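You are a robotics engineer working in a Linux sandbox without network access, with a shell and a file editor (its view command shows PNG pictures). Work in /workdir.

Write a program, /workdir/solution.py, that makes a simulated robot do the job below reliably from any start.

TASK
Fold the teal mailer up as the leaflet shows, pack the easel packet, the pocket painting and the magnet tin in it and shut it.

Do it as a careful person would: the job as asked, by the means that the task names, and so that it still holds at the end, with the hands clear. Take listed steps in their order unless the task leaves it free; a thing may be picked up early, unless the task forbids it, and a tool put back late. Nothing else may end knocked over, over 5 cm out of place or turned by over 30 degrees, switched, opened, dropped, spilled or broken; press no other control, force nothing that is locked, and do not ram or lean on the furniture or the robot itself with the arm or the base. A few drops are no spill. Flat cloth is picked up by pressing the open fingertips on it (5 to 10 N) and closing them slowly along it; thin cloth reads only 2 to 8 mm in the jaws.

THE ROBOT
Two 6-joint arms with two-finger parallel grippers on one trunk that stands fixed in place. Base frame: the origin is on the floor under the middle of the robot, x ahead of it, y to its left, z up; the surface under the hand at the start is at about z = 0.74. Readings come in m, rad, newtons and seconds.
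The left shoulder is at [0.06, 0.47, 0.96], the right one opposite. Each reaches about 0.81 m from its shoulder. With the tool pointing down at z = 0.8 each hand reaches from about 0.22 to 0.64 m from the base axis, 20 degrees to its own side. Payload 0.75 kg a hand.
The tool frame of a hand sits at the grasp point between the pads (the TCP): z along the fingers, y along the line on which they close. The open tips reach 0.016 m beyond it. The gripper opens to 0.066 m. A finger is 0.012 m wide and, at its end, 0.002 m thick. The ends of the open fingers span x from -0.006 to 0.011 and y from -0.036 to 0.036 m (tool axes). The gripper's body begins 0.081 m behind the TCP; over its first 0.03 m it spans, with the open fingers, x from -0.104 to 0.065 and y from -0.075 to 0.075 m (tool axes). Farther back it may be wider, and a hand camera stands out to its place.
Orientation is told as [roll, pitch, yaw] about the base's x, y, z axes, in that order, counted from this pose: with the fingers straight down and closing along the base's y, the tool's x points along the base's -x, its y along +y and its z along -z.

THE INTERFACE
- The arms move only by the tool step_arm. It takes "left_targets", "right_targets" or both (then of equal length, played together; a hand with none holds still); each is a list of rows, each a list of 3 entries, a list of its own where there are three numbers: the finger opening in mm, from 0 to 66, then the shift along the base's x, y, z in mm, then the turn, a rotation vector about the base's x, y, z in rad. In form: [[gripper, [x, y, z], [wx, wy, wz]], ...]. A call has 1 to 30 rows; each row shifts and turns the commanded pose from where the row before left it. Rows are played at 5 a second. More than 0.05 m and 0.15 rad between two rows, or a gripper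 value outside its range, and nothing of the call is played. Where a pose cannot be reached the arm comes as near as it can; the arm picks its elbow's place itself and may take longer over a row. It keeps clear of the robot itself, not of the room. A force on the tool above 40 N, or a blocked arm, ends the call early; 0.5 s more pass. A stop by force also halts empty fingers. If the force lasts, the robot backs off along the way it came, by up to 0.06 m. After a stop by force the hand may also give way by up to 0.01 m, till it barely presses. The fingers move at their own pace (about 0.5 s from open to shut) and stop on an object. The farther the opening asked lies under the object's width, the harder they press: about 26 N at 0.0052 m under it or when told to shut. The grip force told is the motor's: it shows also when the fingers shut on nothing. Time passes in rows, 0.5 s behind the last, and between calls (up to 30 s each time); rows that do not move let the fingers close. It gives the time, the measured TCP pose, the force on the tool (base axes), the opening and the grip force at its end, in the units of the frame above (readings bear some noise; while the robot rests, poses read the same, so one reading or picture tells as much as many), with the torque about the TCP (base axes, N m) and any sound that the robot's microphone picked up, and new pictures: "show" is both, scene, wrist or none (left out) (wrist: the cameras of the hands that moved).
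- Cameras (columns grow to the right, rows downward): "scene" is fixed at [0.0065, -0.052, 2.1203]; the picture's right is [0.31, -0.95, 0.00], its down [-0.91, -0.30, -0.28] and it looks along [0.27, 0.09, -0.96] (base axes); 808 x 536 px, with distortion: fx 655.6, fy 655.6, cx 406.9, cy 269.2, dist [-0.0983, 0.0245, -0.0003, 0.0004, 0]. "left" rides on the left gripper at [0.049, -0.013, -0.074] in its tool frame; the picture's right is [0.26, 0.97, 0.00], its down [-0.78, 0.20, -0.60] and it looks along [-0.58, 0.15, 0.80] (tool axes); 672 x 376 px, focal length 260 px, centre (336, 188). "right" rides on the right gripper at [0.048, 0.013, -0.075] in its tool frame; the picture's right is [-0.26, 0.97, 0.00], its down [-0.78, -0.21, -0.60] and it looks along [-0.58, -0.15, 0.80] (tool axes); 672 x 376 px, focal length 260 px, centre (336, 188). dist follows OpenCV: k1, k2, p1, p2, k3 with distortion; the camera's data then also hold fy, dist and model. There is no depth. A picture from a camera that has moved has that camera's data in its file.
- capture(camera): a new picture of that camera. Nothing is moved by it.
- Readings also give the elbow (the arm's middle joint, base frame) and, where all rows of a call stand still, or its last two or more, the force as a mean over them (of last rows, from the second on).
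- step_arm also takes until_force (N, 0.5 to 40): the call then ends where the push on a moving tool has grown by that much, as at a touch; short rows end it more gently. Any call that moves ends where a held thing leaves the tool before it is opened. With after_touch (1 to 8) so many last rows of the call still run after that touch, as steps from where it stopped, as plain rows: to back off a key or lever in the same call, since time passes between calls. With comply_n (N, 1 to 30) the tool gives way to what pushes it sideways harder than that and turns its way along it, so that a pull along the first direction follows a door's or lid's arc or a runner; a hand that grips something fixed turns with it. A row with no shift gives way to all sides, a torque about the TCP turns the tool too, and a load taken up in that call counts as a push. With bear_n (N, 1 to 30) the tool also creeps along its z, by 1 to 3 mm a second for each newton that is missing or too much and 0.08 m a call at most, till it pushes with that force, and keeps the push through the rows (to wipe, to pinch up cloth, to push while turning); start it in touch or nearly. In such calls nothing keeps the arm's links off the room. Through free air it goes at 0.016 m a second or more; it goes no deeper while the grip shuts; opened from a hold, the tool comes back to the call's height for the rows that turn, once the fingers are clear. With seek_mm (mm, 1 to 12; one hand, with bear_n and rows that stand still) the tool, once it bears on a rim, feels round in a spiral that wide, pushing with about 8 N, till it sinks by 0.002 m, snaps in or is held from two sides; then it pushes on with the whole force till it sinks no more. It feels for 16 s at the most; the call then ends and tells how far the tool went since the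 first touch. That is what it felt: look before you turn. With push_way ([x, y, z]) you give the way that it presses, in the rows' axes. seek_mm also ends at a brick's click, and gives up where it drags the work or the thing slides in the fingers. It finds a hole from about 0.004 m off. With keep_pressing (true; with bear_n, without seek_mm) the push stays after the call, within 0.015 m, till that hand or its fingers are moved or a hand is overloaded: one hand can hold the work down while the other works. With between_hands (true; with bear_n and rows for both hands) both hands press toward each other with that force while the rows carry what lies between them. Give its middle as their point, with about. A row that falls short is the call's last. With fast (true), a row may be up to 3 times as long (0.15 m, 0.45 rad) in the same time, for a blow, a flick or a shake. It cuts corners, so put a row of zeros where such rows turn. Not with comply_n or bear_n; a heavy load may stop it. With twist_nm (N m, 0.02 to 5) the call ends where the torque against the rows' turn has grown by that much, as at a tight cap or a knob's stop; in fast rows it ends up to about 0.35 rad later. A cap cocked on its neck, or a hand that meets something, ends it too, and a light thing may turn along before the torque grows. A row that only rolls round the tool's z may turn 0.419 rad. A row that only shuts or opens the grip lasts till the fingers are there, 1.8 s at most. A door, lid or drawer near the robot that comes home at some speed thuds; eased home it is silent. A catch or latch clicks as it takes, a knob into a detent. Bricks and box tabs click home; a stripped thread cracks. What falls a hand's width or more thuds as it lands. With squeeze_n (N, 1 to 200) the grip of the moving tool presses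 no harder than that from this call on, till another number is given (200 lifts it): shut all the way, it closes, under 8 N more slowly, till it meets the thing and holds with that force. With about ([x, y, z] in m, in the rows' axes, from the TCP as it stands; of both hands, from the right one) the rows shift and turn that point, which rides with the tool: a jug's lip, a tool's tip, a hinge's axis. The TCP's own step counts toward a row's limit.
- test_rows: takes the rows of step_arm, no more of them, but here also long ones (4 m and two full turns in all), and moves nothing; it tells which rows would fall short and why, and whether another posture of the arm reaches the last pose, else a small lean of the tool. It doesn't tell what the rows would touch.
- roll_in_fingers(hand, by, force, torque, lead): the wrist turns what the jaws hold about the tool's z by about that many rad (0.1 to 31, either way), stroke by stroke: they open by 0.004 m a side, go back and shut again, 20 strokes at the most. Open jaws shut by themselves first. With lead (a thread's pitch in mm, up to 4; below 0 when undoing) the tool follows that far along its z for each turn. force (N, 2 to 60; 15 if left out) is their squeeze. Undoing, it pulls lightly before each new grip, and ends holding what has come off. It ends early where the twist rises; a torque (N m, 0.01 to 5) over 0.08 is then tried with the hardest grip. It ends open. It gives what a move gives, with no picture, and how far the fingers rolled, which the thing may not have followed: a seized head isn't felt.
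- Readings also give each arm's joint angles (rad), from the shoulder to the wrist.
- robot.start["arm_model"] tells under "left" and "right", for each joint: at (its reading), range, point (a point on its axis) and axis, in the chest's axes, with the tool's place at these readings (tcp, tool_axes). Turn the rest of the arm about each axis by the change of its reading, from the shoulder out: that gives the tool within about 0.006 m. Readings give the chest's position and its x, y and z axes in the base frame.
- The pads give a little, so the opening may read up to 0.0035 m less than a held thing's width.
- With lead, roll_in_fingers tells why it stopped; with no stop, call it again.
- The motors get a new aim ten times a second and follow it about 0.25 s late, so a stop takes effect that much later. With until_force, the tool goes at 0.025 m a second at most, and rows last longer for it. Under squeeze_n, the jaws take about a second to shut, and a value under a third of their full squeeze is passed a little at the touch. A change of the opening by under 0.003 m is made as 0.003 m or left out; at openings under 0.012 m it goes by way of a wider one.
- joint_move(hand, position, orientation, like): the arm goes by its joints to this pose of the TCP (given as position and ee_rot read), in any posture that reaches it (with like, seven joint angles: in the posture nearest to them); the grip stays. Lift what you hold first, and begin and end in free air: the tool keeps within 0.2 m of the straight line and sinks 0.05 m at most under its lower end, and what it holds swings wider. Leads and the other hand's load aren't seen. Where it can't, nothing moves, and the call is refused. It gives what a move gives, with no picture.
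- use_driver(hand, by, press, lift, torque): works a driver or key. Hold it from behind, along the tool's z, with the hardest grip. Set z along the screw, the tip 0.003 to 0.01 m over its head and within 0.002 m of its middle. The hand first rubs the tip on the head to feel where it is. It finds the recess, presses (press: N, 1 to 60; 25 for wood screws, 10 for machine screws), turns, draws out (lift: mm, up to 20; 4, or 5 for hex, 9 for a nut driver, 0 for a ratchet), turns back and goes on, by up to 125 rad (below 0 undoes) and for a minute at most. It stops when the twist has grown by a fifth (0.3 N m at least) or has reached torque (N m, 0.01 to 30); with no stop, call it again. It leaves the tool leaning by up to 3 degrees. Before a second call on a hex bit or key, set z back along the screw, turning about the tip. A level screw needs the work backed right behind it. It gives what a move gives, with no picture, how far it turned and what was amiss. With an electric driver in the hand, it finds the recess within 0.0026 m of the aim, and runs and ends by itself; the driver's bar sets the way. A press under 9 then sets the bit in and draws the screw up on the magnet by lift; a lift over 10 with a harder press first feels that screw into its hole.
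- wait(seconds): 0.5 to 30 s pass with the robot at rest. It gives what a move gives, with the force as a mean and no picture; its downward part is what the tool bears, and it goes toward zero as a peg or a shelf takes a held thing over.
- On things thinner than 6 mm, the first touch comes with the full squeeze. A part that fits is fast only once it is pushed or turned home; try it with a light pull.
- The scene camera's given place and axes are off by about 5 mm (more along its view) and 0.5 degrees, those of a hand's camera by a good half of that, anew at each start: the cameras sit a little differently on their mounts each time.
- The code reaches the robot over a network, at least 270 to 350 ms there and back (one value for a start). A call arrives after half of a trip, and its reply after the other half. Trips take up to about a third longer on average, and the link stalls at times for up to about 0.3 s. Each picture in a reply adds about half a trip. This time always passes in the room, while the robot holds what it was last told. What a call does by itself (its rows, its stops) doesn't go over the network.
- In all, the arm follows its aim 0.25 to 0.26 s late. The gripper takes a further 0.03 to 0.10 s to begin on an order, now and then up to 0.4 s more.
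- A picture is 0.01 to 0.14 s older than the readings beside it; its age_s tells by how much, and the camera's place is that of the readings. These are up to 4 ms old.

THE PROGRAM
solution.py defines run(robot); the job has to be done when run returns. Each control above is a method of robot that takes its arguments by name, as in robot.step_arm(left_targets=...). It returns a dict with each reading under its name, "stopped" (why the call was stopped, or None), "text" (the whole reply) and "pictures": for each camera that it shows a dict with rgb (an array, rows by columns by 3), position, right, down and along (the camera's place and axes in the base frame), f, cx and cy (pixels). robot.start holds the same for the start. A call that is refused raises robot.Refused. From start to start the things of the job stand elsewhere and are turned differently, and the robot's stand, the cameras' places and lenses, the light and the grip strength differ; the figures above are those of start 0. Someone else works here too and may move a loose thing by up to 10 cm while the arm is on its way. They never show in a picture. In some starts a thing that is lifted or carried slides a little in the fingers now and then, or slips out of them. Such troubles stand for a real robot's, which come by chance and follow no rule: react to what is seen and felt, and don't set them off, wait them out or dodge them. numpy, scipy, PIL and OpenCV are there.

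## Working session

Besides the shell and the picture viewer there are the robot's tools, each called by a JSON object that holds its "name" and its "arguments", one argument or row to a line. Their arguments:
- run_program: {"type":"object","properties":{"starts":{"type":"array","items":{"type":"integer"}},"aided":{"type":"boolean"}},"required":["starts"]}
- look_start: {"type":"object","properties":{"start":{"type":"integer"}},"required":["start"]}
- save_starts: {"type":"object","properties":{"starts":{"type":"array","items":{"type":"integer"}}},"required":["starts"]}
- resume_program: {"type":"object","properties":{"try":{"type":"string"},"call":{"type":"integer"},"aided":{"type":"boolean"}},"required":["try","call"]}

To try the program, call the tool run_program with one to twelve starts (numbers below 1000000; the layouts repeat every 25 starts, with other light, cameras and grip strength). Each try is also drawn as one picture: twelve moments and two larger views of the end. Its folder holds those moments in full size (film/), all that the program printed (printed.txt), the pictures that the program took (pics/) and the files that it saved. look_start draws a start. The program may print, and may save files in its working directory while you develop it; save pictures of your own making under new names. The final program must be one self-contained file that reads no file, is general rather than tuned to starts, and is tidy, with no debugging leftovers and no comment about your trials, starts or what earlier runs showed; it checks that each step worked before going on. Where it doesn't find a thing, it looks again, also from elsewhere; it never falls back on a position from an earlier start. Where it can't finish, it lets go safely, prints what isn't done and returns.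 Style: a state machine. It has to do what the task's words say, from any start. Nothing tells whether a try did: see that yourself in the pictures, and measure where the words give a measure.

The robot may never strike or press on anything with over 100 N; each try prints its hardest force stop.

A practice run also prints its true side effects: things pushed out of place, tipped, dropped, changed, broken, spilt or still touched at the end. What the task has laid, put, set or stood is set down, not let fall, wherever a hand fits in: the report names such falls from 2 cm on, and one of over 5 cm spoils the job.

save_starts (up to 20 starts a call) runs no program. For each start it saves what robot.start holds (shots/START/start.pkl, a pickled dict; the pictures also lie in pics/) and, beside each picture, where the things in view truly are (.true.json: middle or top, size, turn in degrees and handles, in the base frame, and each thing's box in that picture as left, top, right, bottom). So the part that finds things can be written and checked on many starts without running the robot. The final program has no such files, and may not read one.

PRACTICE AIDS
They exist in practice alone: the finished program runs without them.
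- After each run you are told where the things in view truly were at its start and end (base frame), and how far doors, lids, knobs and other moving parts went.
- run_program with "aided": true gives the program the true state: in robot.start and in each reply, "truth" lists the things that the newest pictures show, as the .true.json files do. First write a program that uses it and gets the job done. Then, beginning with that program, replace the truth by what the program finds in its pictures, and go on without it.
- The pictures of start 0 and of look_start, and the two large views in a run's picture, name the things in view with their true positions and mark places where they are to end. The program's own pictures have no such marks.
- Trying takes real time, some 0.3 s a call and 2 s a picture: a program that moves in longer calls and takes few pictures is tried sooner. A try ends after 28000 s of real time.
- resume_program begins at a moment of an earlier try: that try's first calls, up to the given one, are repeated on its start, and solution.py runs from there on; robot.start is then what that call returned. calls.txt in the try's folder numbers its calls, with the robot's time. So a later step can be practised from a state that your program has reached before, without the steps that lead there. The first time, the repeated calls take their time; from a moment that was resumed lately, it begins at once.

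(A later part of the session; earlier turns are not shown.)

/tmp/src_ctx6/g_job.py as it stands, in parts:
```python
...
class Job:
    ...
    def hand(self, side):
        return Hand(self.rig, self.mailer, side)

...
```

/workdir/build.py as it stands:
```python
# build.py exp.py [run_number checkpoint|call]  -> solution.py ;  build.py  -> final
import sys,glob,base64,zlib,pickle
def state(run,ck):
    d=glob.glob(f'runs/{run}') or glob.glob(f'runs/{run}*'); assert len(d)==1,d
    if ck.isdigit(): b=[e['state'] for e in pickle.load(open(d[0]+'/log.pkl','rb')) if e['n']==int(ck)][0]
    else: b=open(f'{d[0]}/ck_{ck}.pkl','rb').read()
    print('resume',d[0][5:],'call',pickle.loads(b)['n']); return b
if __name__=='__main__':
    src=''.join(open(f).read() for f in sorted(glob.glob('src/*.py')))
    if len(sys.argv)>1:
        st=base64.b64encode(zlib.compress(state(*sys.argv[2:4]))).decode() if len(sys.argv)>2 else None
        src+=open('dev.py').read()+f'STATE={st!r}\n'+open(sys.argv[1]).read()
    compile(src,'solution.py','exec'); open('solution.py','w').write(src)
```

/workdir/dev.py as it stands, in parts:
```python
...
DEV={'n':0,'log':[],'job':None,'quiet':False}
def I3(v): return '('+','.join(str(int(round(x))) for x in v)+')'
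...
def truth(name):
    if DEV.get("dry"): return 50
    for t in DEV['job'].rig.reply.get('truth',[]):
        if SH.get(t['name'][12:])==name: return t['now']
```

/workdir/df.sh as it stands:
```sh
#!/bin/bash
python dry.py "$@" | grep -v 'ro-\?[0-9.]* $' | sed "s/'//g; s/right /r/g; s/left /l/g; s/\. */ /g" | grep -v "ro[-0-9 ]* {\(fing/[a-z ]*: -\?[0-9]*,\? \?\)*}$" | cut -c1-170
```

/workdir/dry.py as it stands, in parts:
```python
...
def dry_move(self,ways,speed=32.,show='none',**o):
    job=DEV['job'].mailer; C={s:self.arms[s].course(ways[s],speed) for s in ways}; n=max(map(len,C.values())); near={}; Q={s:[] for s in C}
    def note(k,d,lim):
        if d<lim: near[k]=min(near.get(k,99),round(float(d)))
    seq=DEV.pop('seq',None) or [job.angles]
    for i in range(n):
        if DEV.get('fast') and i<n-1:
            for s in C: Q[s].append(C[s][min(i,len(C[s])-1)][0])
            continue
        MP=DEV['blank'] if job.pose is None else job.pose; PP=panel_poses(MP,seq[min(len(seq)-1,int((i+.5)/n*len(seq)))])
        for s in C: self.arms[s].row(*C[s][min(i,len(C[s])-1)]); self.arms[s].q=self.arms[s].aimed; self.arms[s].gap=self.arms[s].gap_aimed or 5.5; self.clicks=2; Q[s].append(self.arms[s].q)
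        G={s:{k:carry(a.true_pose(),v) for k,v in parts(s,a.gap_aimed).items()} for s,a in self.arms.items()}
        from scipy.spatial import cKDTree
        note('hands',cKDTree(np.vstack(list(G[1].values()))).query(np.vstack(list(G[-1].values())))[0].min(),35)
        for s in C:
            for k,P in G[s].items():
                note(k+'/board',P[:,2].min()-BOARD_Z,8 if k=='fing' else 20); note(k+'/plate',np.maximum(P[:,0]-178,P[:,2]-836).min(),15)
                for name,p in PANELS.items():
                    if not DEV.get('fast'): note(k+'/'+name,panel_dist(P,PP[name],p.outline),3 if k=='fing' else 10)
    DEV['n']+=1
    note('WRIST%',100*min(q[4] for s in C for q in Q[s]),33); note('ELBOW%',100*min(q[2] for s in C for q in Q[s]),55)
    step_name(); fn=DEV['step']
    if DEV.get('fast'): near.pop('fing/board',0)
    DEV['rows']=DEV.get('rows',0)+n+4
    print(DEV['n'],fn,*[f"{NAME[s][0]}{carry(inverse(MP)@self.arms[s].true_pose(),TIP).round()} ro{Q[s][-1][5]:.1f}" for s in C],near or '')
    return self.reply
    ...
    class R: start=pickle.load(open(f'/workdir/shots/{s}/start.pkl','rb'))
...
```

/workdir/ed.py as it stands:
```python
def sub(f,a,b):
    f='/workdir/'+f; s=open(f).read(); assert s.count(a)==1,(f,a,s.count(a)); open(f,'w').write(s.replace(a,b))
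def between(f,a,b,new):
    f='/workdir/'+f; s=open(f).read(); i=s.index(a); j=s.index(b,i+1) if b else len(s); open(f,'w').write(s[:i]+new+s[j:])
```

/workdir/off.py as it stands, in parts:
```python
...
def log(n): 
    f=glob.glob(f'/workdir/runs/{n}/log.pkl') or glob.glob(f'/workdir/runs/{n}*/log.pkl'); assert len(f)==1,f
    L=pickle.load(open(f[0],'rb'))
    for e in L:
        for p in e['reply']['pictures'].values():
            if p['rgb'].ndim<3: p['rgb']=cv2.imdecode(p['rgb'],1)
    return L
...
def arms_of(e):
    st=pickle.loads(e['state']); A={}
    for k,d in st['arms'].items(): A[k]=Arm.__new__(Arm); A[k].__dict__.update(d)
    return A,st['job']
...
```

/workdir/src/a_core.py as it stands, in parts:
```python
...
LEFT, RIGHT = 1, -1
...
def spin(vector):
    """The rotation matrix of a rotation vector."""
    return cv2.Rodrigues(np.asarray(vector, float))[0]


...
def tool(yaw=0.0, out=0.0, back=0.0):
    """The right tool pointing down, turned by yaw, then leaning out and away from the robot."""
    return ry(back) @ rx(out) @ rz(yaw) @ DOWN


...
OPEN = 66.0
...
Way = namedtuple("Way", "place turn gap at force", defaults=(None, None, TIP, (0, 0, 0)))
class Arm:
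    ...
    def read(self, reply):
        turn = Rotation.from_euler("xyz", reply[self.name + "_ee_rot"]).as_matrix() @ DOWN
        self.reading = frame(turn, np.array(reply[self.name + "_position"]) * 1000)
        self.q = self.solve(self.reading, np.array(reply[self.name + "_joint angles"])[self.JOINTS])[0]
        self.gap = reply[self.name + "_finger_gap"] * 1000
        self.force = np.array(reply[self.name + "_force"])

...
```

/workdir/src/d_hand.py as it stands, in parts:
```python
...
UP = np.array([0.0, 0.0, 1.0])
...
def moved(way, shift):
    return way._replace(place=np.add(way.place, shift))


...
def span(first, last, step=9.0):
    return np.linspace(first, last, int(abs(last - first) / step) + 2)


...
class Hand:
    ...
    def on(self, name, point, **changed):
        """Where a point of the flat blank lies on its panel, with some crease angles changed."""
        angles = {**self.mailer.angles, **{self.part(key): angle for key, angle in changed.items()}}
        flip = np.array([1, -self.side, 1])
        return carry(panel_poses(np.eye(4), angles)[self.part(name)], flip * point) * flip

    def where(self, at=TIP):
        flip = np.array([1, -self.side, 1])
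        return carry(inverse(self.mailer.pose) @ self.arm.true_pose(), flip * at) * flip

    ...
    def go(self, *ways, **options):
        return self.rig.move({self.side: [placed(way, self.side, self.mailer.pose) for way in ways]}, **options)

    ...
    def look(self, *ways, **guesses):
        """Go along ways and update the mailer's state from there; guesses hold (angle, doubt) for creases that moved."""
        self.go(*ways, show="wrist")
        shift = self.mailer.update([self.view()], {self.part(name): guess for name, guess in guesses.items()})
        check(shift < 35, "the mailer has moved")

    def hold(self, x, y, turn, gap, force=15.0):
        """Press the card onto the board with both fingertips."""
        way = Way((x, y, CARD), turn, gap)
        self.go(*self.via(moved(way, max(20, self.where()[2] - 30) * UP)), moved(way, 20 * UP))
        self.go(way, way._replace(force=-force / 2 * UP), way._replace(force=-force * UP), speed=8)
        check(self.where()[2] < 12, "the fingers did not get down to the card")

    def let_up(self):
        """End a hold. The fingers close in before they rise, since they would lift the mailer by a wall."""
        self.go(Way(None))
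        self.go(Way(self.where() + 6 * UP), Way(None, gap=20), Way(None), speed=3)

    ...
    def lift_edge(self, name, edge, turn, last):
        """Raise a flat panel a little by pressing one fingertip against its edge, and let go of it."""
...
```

```bash
cd /workdir && for r in 050_start1 050_start5 050_start12 050_start20 051_start20 051_start1 051_start3 051_start10 051_start16; do echo == $r; awk '/ lift_front r/&&!k{print prev; k=9} k{k--; if(k<=4&&k>=2)print} {prev=$0}' runs/$r/printed.txt | sed 's/  */ /g' | cut -c1-110 | head -8; done
```

```text
== 050_start1
144 l(1,31,4) e(-2,1,1) F(2,0,21) g59.6 | M(411,-2)y0 
148 r(-115,-45,4) e(1,-3,0) F(-2,-3,9) g29.5 | M(411,-2)y0 
149 r(-106,-42,4) e(2,0,0) F(-10,-4,6) g31.5 | M(411,-2)y0 
150 r(-89,-43,42) e(-2,-1,-6) F(-10,-5,2) g30.8 | M(414,-2)y1 F=39 
== 050_start5
130 l(3,31,5) e(0,1,2) F(-1,2,22) g59.2 | M(401,0)y1 
134 r(-116,-47,5) e(1,-5,1) F(-2,-5,12) g30.0 | M(401,0)y1 
135 r(-107,-43,5) e(1,-1,1) F(-12,-6,5) g32.0 | M(401,0)y1 
136 r(-90,-45,42) e(-2,-3,-6) F(-12,-7,2) g31.5 | M(404,0)y2 F=38 
== 050_start12
144 l(2,32,5) e(-1,2,2) F(-3,3,25) g59.4 | M(401,4)y1 
148 r(-116,-44,4) e(0,-2,0) F(-2,-3,12) g30.4 | M(401,4)y1 
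149 r(-107,-41,5) e(2,1,1) F(-12,-7,5) g32.3 | M(401,4)y1 
150 r(-89,-44,41) e(-2,-2,-8) F(-11,-5,2) g31.9 | M(404,4)y3 F=36 
== 050_start20
172 l(1,32,4) e(-2,2,1) F(1,-1,23) g59.9 | M(405,-3)y0 
176 r(-118,-45,4) e(-2,-3,-1) F(-2,-4,9) g30.3 | M(405,-3)y0 
177 r(-106,-43,4) e(2,-1,0) F(-8,-1,2) g32.2 | M(405,-3)y0 
178 r(-90,-45,41) e(-3,-3,-8) F(-9,-4,1) g32.2 | M(407,-3)y1 F=37 
== 051_start20
155 l(1,32,5) e(-2,2,2) F(2,-1,25) g59.6 | M(406,-4)y0 
159 r(-115,-46,3) e(1,-4,-1) F(-2,-4,11) g29.6 | M(406,-4)y0 
160 r(-106,-43,4) e(2,-1,-1) F(-10,-3,2) g31.8 | M(406,-4)y0 
161 r(-69,-55,43) e(18,-13,-6) F(-3,-6,2) g30.0 | M(408,-4)y1 
181 l(1,34,4) e(-2,4,2) F(-2,4,26) g58.8 | M(408,-4)y1 
185 r(-117,-47,3) e(0,-5,-1) F(-2,-5,9) g29.6 | M(408,-4)y1 
186 r(-106,-43,4) e(2,-1,-1) F(-12,-5,3) g32.2 | M(408,-4)y1 
187 r(-68,-55,42) e(19,-13,-6) F(-4,-5,-1) g30.0 | M(412,-5)y2 F=4 
== 051_start1
138 l(0,30,4) e(-3,0,1) F(3,-2,23) g59.6 | M(411,-1)y0 
142 r(-116,-45,4) e(0,-3,0) F(0,0,14) g29.5 | M(411,-1)y0 
143 r(-107,-42,4) e(2,0,0) F(-10,-4,4) g31.1 | M(411,-1)y0 
144 r(-68,-53,44) e(20,-11,-4) F(-4,-5,2) g29.5 | M(414,0)y1 
160 l(0,30,4) e(-3,0,1) F(0,0,24) g59.6 | M(414,0)y1 
164 r(-117,-44,4) e(0,-2,0) F(-1,-4,8) g29.3 | M(414,0)y1 
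165 r(-106,-42,4) e(2,0,0) F(-10,-2,3) g31.1 | M(414,0)y1 
166 r(-68,-54,45) e(19,-12,-4) F(-4,-4,1) g29.5 | M(417,0)y2 
== 051_start3
148 l(2,31,5) e(-1,1,3) F(-5,6,25) g59.8 | M(401,7)y0 
152 r(-115,-45,6) e(1,-3,2) F(-1,-4,15) g29.8 | M(401,7)y0 
153 r(-105,-41,7) e(3,1,3) F(-10,-1,4) g31.0 | M(401,7)y0 
154 r(-67,-54,44) e(19,-12,-4) F(-5,-5,0) g29.8 | M(404,7)y1 
170 l(3,31,5) e(0,1,2) F(-2,3,23) g60.1 | M(404,7)y1 
174 r(-117,-45,6) e(-1,-3,2) F(-2,-4,13) g29.8 | M(404,7)y1 
175 r(-105,-40,6) e(4,2,2) F(-10,-2,6) g31.0 | M(404,7)y1 
176 r(-67,-53,44) e(19,-11,-4) F(-5,-5,0) g29.8 | M(406,7)y2 
== 051_start10
137 l(2,33,4) e(-1,3,2) F(-3,4,23) g60.0 | M(397,1)y0 
141 r(-115,-45,5) e(2,-3,1) F(-3,-4,14) g30.5 | M(397,1)y0 
142 r(-106,-41,5) e(3,1,1) F(-12,-6,4) g32.4 | M(398,1)y1 
143 r(-65,-55,44) e(22,-13,-5) F(-3,-4,0) g30.5 | M(404,1)y2 
163 l(2,34,4) e(-1,4,1) F(0,1,23) g60.0 | M(403,1)y2 
167 r(-115,-44,5) e(2,-2,1) F(-1,0,14) g30.5 | M(404,1)y2 
168 r(-106,-42,5) e(2,0,1) F(-14,-8,6) g32.9 | M(404,1)y2 
169 r(-66,-56,43) e(21,-14,-6) F(-4,-5,1) g30.5 | M(409,2)y4 
== 051_start16
197 l(3,34,5) e(0,4,2) F(-2,2,21) g59.8 | M(394,-5)y0 
201 r(-115,-47,6) e(1,-5,2) F(-1,-3,11) g29.5 | M(394,-5)y0 
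202 r(-108,-43,6) e(0,-1,2) F(-12,-5,7) g31.0 | M(394,-5)y0 
203 r(-69,-56,43) e(19,-14,-5) F(-3,-4,1) g29.7 | M(398,-5)y2 
229 l(5,36,5) e(2,6,2) F(-3,4,23) g59.8 | M(399,-5)y2 
233 r(-114,-49,6) e(2,-7,2) F(-3,-7,13) g29.5 | M(399,-5)y2 
234 r(-107,-44,6) e(2,-2,2) F(-14,-6,7) g31.0 | M(399,-5)y2 
235 r(-68,-57,43) e(19,-15,-6) F(-5,-6,0) g29.7 | M(403,-6)y4 
```

```bash
cd /workdir && ls runs/051_start1 | head -30 | tr '\n' ' '; cat > /tmp/a.py <<'E'
exec(open('/workdir/off.py').read())
for r,n in (('050_start1',150),('051_start1',144)):
    L={e['n']:e for e in pickle.load(open(f'runs/{r}/log.pkl','rb'))}
    for k in (n-2,n-1,n):
        e=L[k]; R=e['args']['right_targets']; S=np.cumsum([x[1]+x[2] for x in R],0); A,j=arms_of(e)
        print(r,k,len(R),{a:b for a,b in e['args'].items() if 'targ' not in a},S[min(3,len(S)-1)],S[-1],'t',round(e['reply']['time']-L[k-1]['reply']['time'],2),A[RIGHT].q)
    print({k:round(v,1) for k,v in j['angles'].items() if abs(v)>1})
    print([(t['name'],t['centre'],t.get('tilt')) for t in L[n-1]['reply']['truth'] if t['name'] in('teal mailer','teal mailer front wall','packing board')])
E
python /tmp/a.py
```

```text
calls.txt ck_end.pkl ck_s0.pkl ck_s1.pkl ck_s2.pkl ck_s3.pkl ck_s4.pkl film film.png log.pkl pics printed.txt solution.py 050_start1 148 4 {'show': 'none'} [ -0.94  -2.06 -18.03  -0.01   0.    -0.  ] [ -0.94  -2.06 -18.03  -0.01   0.    -0.  ] t 1.7 [ 1.14  0.66  1.62 -0.25  0.77  2.88]
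050_start1 149 6 {'show': 'none'} [29.78 -1.64  7.25  0.02 -0.02 -0.02] [41.   -4.   11.83  0.02 -0.03 -0.03] t 2.0 [ 1.13  0.68  1.58 -0.24  0.79  2.85]
050_start1 150 19 {'show': 'none'} [ 4.12  3.18 21.36  0.02 -0.01  0.  ] [18.49 -1.34 38.66 -0.    0.24  0.02] t 4.7 [1.   0.69 1.39 0.05 1.07 2.53]
{'front': np.float64(-2.4), 'back': np.float64(36.1), 'lid': np.float64(1.5), 'left front ear': np.float64(-1.5), 'left back ear': np.float64(88.8), 'right back ear': np.float64(89.4), 'right wing': np.float64(-1.6)}
[('teal mailer', [0.411, -0.002, 0.75], 0), ('teal mailer front wall', [0.323, -0.003, 0.751], None), ('packing board', [0.462, 0.134, 0.744], 0)]
051_start1 142 4 {'show': 'none'} [ -0.88  -2.1  -18.06  -0.01   0.    -0.  ] [ -0.88  -2.1  -18.06  -0.01   0.    -0.  ] t 1.6 [ 1.15  0.67  1.6  -0.25  0.79  2.89]
051_start1 143 6 {'show': 'none'} [29.95 -1.89  7.24  0.01 -0.02 -0.02] [41.34 -4.37 11.82  0.02 -0.03 -0.03] t 2.1 [ 1.13  0.69  1.57 -0.24  0.8   2.87]
051_start1 144 19 {'show': 'none'} [ 3.88  3.19 21.41  0.02 -0.01  0.  ] [18.08 -1.45 38.64  0.    0.25  0.02] t 4.7 [0.97 0.7  1.37 0.03 1.08 2.55]
{'front': np.float64(-2.5), 'back': np.float64(32.0), 'lid': np.float64(1.5), 'left front ear': np.float64(-4.1), 'left back ear': np.float64(88.6), 'right front ear': np.float64(-3.4), 'right back ear': np.float64(90.3)}
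[('teal mailer', [0.411, -0.001, 0.75], 0), ('teal mailer front wall', [0.323, -0.001, 0.75], None), ('packing board', [0.462, 0.134, 0.744], 0)]
```

```bash
cd /workdir && cat > e1.py <<'E'
def edge_try(hand,turn,push,last=44,every=2,slow=6,down=3,y=-42):
    name='front'; edge,axis=np.array([-123,y,1.0]),np.array([0,1.,0]); inward,corner=np.cross(axis,UP),(3,-15,16); self=hand
    hand.look(Way((-125,-60,70),tool(-80,5,-5),OPEN),front=(0,4))
    way=Way(self.on(name,edge,front=0),turn,30,corner); DEV['quiet']=True
    self.go(moved(way,30*UP-8*inward),moved(way,15*UP-8*inward))
    self.go(moved(way,-8*inward),moved(way,-8*inward)._replace(force=-3*UP),speed=6)
    def rep(t): print(t,np.round(self.where(corner),1),I3(self.arm.force),'F',truth('F'),round(self.arm.gap,1))
    rep('down')
    self.go(*[way._replace(force=p*inward-down*UP) for p in (2,5,push)],speed=3); rep('push')
    self.go(way._replace(force=push*inward)); rep('push0')
    shift=inward*np.clip((self.where(corner)-way.place)@inward,-3,3); arc=[]
    for angle in span(0,last,2.5):
        tilt=spin(axis*np.radians(np.interp(angle,[10,last],[0,last-30])))
        arc.append(Way(self.on(name,edge,front=angle)+shift,tilt@turn,30,corner,push*spin(axis*np.radians(angle))@inward))
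    for i in range(0,len(arc),every):
        self.go(*arc[i:i+every],speed=slow); rep(i)
        if i>4 and truth('F')<1: break
    self.go(Way(arc[-1].place-22*inward,turn,30,corner),speed=8); rep('end'); return truth('F')>5
def experiment(job,L,R):
    R.go(Way((-120,-70,70),tool(-70,5,-5),30))
    edge_try(R,tool(-90,0,-12),8,every=1) or edge_try(R,tool(-90,0,-12),12,every=1)
E
python build.py e1.py 051_start1 139
```

```text
resume 051_start1 call 139
```

{"name": "resume_program", "arguments": {
  "try": "051_start1",
  "call": 139,
  "aided": true
}}

```text
start 1: the program ran to its end; ended at 426 s after 40 calls; force stops 0; side effects: order box is still touched; picture: runs/052_start1/film.png
truly, at the start (base frame, m): teal mailer middle [0.382, 0.135, 0.75], turned -91.0 degrees; easel packet middle [0.504, -0.222, 0.757], turned 175.0 degrees; teal mailer inside top [0.386, 0.135, 0.752], turned -91.0 degrees; pocket painting middle [0.497, 0.423, 0.757], turned -146.0 degrees; magnet tin middle [0.398, 0.412, 0.757], turned -54.0 degrees; teal mailer right front ear middle [0.293, 0.027, 0.75], turned to -0.0 degrees (shut 90.0, open 0.0); teal mailer right outer wall middle [0.38, 0.012, 0.75], turned to 0.0 degrees (shut 90.0, open 0.0); teal mailer right wall top middle [0.38, -0.026, 0.75], turned to -0.0 degrees (shut 90.0, open 0.0); teal mailer front wall middle [0.293, 0.136, 0.75], turned to 0.0 degrees (shut 90.0, open 0.0); teal mailer right inner wall middle [0.379, -0.063, 0.75], turned to -0.0 degrees (shut 90.0, open 0.0); teal mailer left inner wall middle [0.384, 0.333, 0.75], turned to -0.0 degrees (shut 90.0, open 0.0); teal mailer left wall top middle [0.384, 0.296, 0.75], turned to -0.0 degrees (shut 90.0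, open 0.0); teal mailer right back ear middle [0.467, 0.025, 0.75], turned to 0.0 degrees (shut 90.0, open 0.0); teal mailer left outer wall middle [0.383, 0.258, 0.75], turned to 0.0 degrees (shut 90.0, open 0.0); packing board middle [0.462, 0.134, 0.744], turned -91.0 degrees; teal mailer back wall middle [0.47, 0.134, 0.75], turned to -0.0 degrees (shut 90.0, open 0.0)
truly, at the end (base frame, m): teal mailer middle [0.426, 0.004, 0.75], turned -83.0 degrees; easel packet middle [0.552, -0.222, 0.757], turned 173.0 degrees; pocket painting middle [0.498, 0.423, 0.757], turned -146.0 degrees; magnet tin middle [0.398, 0.411, 0.757], turned -54.0 degrees; teal mailer front wall middle [0.339, -0.006, 0.754], turned to 5.1 degrees (shut 90.0, open 0.0); teal mailer left outer wall middle [0.411, 0.126, 0.751], turned to 0.0 degrees (shut 90.0, open 0.0); teal mailer left back ear middle [0.484, 0.097, 0.789], turned to 89.1 degrees (shut 90.0, open 0.0); teal mailer back wall middle [0.509, 0.014, 0.77], turned to 33.6 degrees (shut 90.0, open 0.0); teal mailer right front ear middle [0.353, -0.114, 0.753], turned to 0.0 degrees (shut 90.0, open 0.0); packing board middle [0.462, 0.134, 0.744], turned -91.0 degrees; teal mailer left front ear middle [0.327, 0.102, 0.753], turned to 0.1 degrees (shut 90.0, open 0.0); teal mailer left wall top middle [0.407, 0.164, 0.751], turned to 0.0 degrees (shut 90.0, open 0.0); teal mailer right back ear middle [0.504, -0.072, 0.789], turned to 89.8 degrees (shut 90.0, open 0.0); teal mailer right outer wall middle [0.441, -0.118, 0.751], turned to 0.1 degrees (shut 90.0, open 0.0); teal mailer left inner wall middle [0.402, 0.201, 0.751], turned to -0.0 degrees (shut 90.0, open 0.0); teal mailer lid middle [0.581, 0.023, 0.817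], turned to -0.2 degrees (shut 90.0, open 0.0)
truly, parts that move: teal mailer right front ear turns from 90 (shut) to 0 (open) degrees: -0 at the start, -0 to -0 on the way, 0 at the end; teal mailer right outer wall turns from 90 (shut) to 0 (open) degrees: 0 at the start, 0 to 0.2 on the way, 0.1 at the end; teal mailer right wall top turns from 90 (shut) to 0 (open) degrees: -0 at the start, -0 to 0.1 on the way, 0.1 at the end; teal mailer front wall turns from 90 (shut) to 0 (open) degrees: 0 at the start, 0 to 22.4 on the way, 5.1 at the end; teal mailer right inner wall turns from 90 (shut) to 0 (open) degrees: -0 at the start, -0 to -0 on the way, 0 at the end; teal mailer left inner wall turns from 90 (shut) to 0 (open) degrees: -0 at the start, -0 to -0 on the way, -0 at the end; teal mailer left wall top turns from 90 (shut) to 0 (open) degrees: -0 at the start, -0 to -0 on the way, 0 at the end; teal mailer right back ear turns from 90 (shut) to 0 (open) degrees: 0 at the start, 0 to 155.8 on the way, 89.8 at the end
                                                                                                                                                                                                                                                                                                                                                                                                                                                                                                                                                                                                                                                                                                                                                                                                                                                                                                                                                                                                                                                                                                                                                                                                                                                                                                                                                                                                     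                                                                                                                                                                                                                                                                                                                                                                                                                                                                                                                                                                                                                                                                                                                                                                                                                                                                                                                                                                                                                                                                                                                                                                                             .
```

```bash
cd /workdir; grep -v '^ *\.\?$' runs/052_start1/printed.txt | cut -c1-100; diff <(sed -n '/def lift_edge/,/^# ---/p' runs/050_start1/solution.py) <(sed -n '/def lift_edge/,/^# ---/p' runs/051_start1/solution.py)
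```

```text
140 - r(-119,-70,70) e(1,0,0) F(-2,-4,1) g29.5 | M(411,-1)y0 LBe=89 B=33 RBe=90  
141 edge_try r(-124,-59,69) e(1,1,-1) F(-2,-4,1) g65.5 | M(411,-1)y0  
   see (405,0)y0 F=-0 LFE=-4[0] 
down [-131.6  -44.6    0.6] (0,-1,11) F 0.0 29.5
push [-121.7  -42.2    1.2] (-10,-4,6) F 0.0 31.1
push0 [-121.4  -42.2    1.3] (-11,-5,4) F 0.0 31.1
0 [-121.   -42.3    1.2] (-12,-6,2) F 0.1 31.3
1 [-118.9  -42.9    2.5] (-6,4,-4) F 1.0 31.1
2 [-118.1  -43.     4.7] (-7,3,-5) F 2.6 31.3
3 [-117.7  -43.     8.1] (-9,2,-4) F 5.5 31.1
4 [-117.4  -43.1   10.5] (-7,2,-4) F 7.4 31.1
5 [-117.2  -43.4   12.5] (-8,2,-5) F 9.3 31.0
6 [-116.5  -43.2   15.4] (-7,0,-5) F 11.7 31.0
7 [-90.4 -54.2  22.1] (0,0,-3) F 0.0 29.5
end [-125.2  -44.5   48.1] (2,6,-2) F 0.0 29.5
   see (407,0)y1 F=-2 LFE=-4[0] 
down [-132.7  -43.1    0.7] (-2,-3,8) F 0.0 29.3
push [-112.2  -47.2    1.1] (-11,-1,2) F 0.0 31.1
push0 [-111.   -47.8    1.4] (-12,-4,1) F 0.1 31.3
0 [-107.3  -48.7    1.8] (-13,-6,1) F 0.0 31.3
1 [-105.9  -49.5    3.2] (-9,-1,-4) F 0.2 31.1
2 [-104.6  -49.5    5.9] (-8,2,-4) F 1.9 31.3
3 [-104.4  -49.6    7.6] (-7,3,-3) F 3.4 31.3
4 [-104.   -49.8   10.5] (-8,0,-3) F 5.6 31.1
5 [-103.4  -50.    13.1] (-8,0,-4) F 7.9 31.0
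6 [-102.9  -49.9   16.6] (-8,0,-4) F 11.0 31.0
7 [-102.2  -49.8   18.7] (-8,0,-4) F 12.7 31.0
8 [-101.6  -49.7   22.1] (-8,0,-4) F 15.5 31.0
9 [-100.2  -49.7   25.2] (-9,-1,-3) F 18.4 30.8
10 [-99.6 -49.8  26.5] (-11,-4,0) F 19.6 30.8
11 [-99.4 -49.7  27.5] (-9,-4,0) F 20.3 30.8
12 [-98.3 -49.7  29.8] (-10,-4,0) F 22.4 30.8
13 [-75.  -61.1  34.6] (-3,-4,1) F 5.1 29.5
14 [-76.1 -60.1  36.1] (-4,-5,1) F 5.1 29.5
15 [-74.5 -60.5  36.8] (-3,-4,1) F 5.1 29.5
16 [-74.9 -59.9  38.5] (-3,-4,1) F 5.1 29.5
17 [-74.2 -60.1  40.4] (-3,-5,2) F 5.1 29.5
18 [-73.4 -59.1  42.8] (-4,-5,1) F 5.1 29.5
end [-124.2  -42.3   48.6] (3,6,-2) F 5.1 29.5
== checkpoint end call 179
```

```bash
cd /workdir && cat > e1.py <<'E'
def experiment(job,L,R):
    L.let_up(); L.hold(3,15,tool(-90,15),60,18)
    R.look(Way((-110,-165,95),tool(0,15),OPEN))
    R.lift_edge("front_ear",(-85,-135.2),tool(0,12),48)
    R.look(Way((-120,-125,80),tool(-30,10,-5),OPEN),front_ear=(15,10))
    R.lift_edge("front",(-120,-104),tool(-90,0,-12),44)
    R.look(Way((-125,-110,70),tool(-80,5,-5),OPEN),front=(15,10),front_ear=(20,10))
E
python build.py e1.py 051_start1 139 && sed -i 's/        for s in C:\n            for k,P/XX/' dry.py && python - <<'E'
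exec(open('/workdir/ed.py').read())
sub('dry.py','''        for s in C:
            for k,P in G[s].items():
                note(k+'/board\'''','''        for s in (G if len(seq)>2 else C):
            for k,P in G[s].items():
                if s not in C: k='IDLE'+k
                note(k+'/board\'''')
E
./df.sh 1
```

```text
resume 051_start1 call 139
#### layout 1 (382,135)  
140 - l[ 3 30 3 ] ro2 2 {rail/lback ear: 9}
148 - r[ -86 -104 36 ] ro1 0 {hands: 10}
149 - r[ -86 -126 41 ] ro0 7 {hands: 27}
153 - r[-105 -104 4 ] ro2 8 {hands: 33}
154 - r[ -87 -104 46 ] ro2 5 {hands: 32}
rows 178
```

```bash
cd /workdir && ls && cat e1.py && cat e.py && cat build.py && wc -l src/*.py && cat s.sh g.sh df.sh
```

```text
D.pkl
LY.pkl
V.pkl
build.py
cl.py
crops.pkl
d.sh
dev.py
df.sh
dry.py
e.py
e1.py
ed.py
fit0.py
fit1.py
fit2.py
fit3.py
fit4.py
g.sh
gen.py
kin.py
lib0.py
lib1.py
mont.py
off.py
old_job.py
ov.py
p.sh
pics
poses.txt
pv.py
reach.py
runs
rv.py
s.sh
sel.py
shots
solution.py
src
start0
t.py
t10.py
t11.py
t2.py
t3.py
t4.py
t5.py
t6.py
t6e.py
t7.py
t8.py
t9.py
v
def experiment(job,L,R):
    L.let_up(); L.hold(3,15,tool(-90,15),60,18)
    R.look(Way((-110,-165,95),tool(0,15),OPEN))
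    R.lift_edge("front_ear",(-85,-135.2),tool(0,12),48)
    R.look(Way((-120,-125,80),tool(-30,10,-5),OPEN),front_ear=(15,10))
    R.lift_edge("front",(-120,-104),tool(-90,0,-12),44)
    R.look(Way((-125,-110,70),tool(-80,5,-5),OPEN),front=(15,10),front_ear=(20,10))
def experiment(job,L,R):
    globals()['TRIES']=3
    print('UNDONE',work(job,0))
# build.py exp.py [run_number checkpoint|call]  -> solution.py ;  build.py  -> final
import sys,glob,base64,zlib,pickle
def state(run,ck):
    d=glob.glob(f'runs/{run}') or glob.glob(f'runs/{run}*'); assert len(d)==1,d
    if ck.isdigit(): b=[e['state'] for e in pickle.load(open(d[0]+'/log.pkl','rb')) if e['n']==int(ck)][0]
    else: b=open(f'{d[0]}/ck_{ck}.pkl','rb').read()
    print('resume',d[0][5:],'call',pickle.loads(b)['n']); return b
if __name__=='__main__':
    src=''.join(open(f).read() for f in sorted(glob.glob('src/*.py')))
    if len(sys.argv)>1:
        st=base64.b64encode(zlib.compress(state(*sys.argv[2:4]))).decode() if len(sys.argv)>2 else None
        src+=open('dev.py').read()+f'STATE={st!r}\n'+open(sys.argv[1]).read()
    compile(src,'solution.py','exec'); open('solution.py','w').write(src)
  292 src/a_core.py
   68 src/b_mailer.py
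  347 src/c_vision.py
  124 src/c_wares.py
  215 src/d_hand.py
  245 src/e_steps.py
   66 src/f_lid.py
  140 src/f_pack.py
  335 src/g_job.py
 1832 total
#!/bin/bash
# s.sh N : short summary of the last N runs
for d in $(ls -d runs/* | tail -$1); do echo "== $d $(grep -h '^cal' $d/printed.txt | tr '\n' ' ')"; awk '/^[0-9]+ /{n=$1} /^Trouble|^UNDONE|^CRASH|Error|could not|^Not done|^The mailer/{print n, $0}' $d/printed.txt | sed 's/Trouble in the step//' | cut -c1-${2:-130}; done
#!/bin/bash
# g.sh run from to [width]
awk -v a=$2 -v b=$3 '/^[0-9]+ /{n=$1} n>=a&&n<=b' runs/$1/printed.txt | grep -v '^ *\.\?$\|checkpoint' | sed 's/  */ /g; s/ | / /' | awk '{m=""; for(i=1;i<=NF;i++) if($i~/^M\(/){ if($i==last) $i=""; else last=$i}; print}' | cut -c1-${4:-150}
#!/bin/bash
python dry.py "$@" | grep -v 'ro-\?[0-9.]* $' | sed "s/'//g; s/right /r/g; s/left /l/g; s/\. */ /g" | grep -v "ro[-0-9 ]* {\(fing/[a-z ]*: -\?[0-9]*,\? \?\)*}$" | cut -c1-170
```

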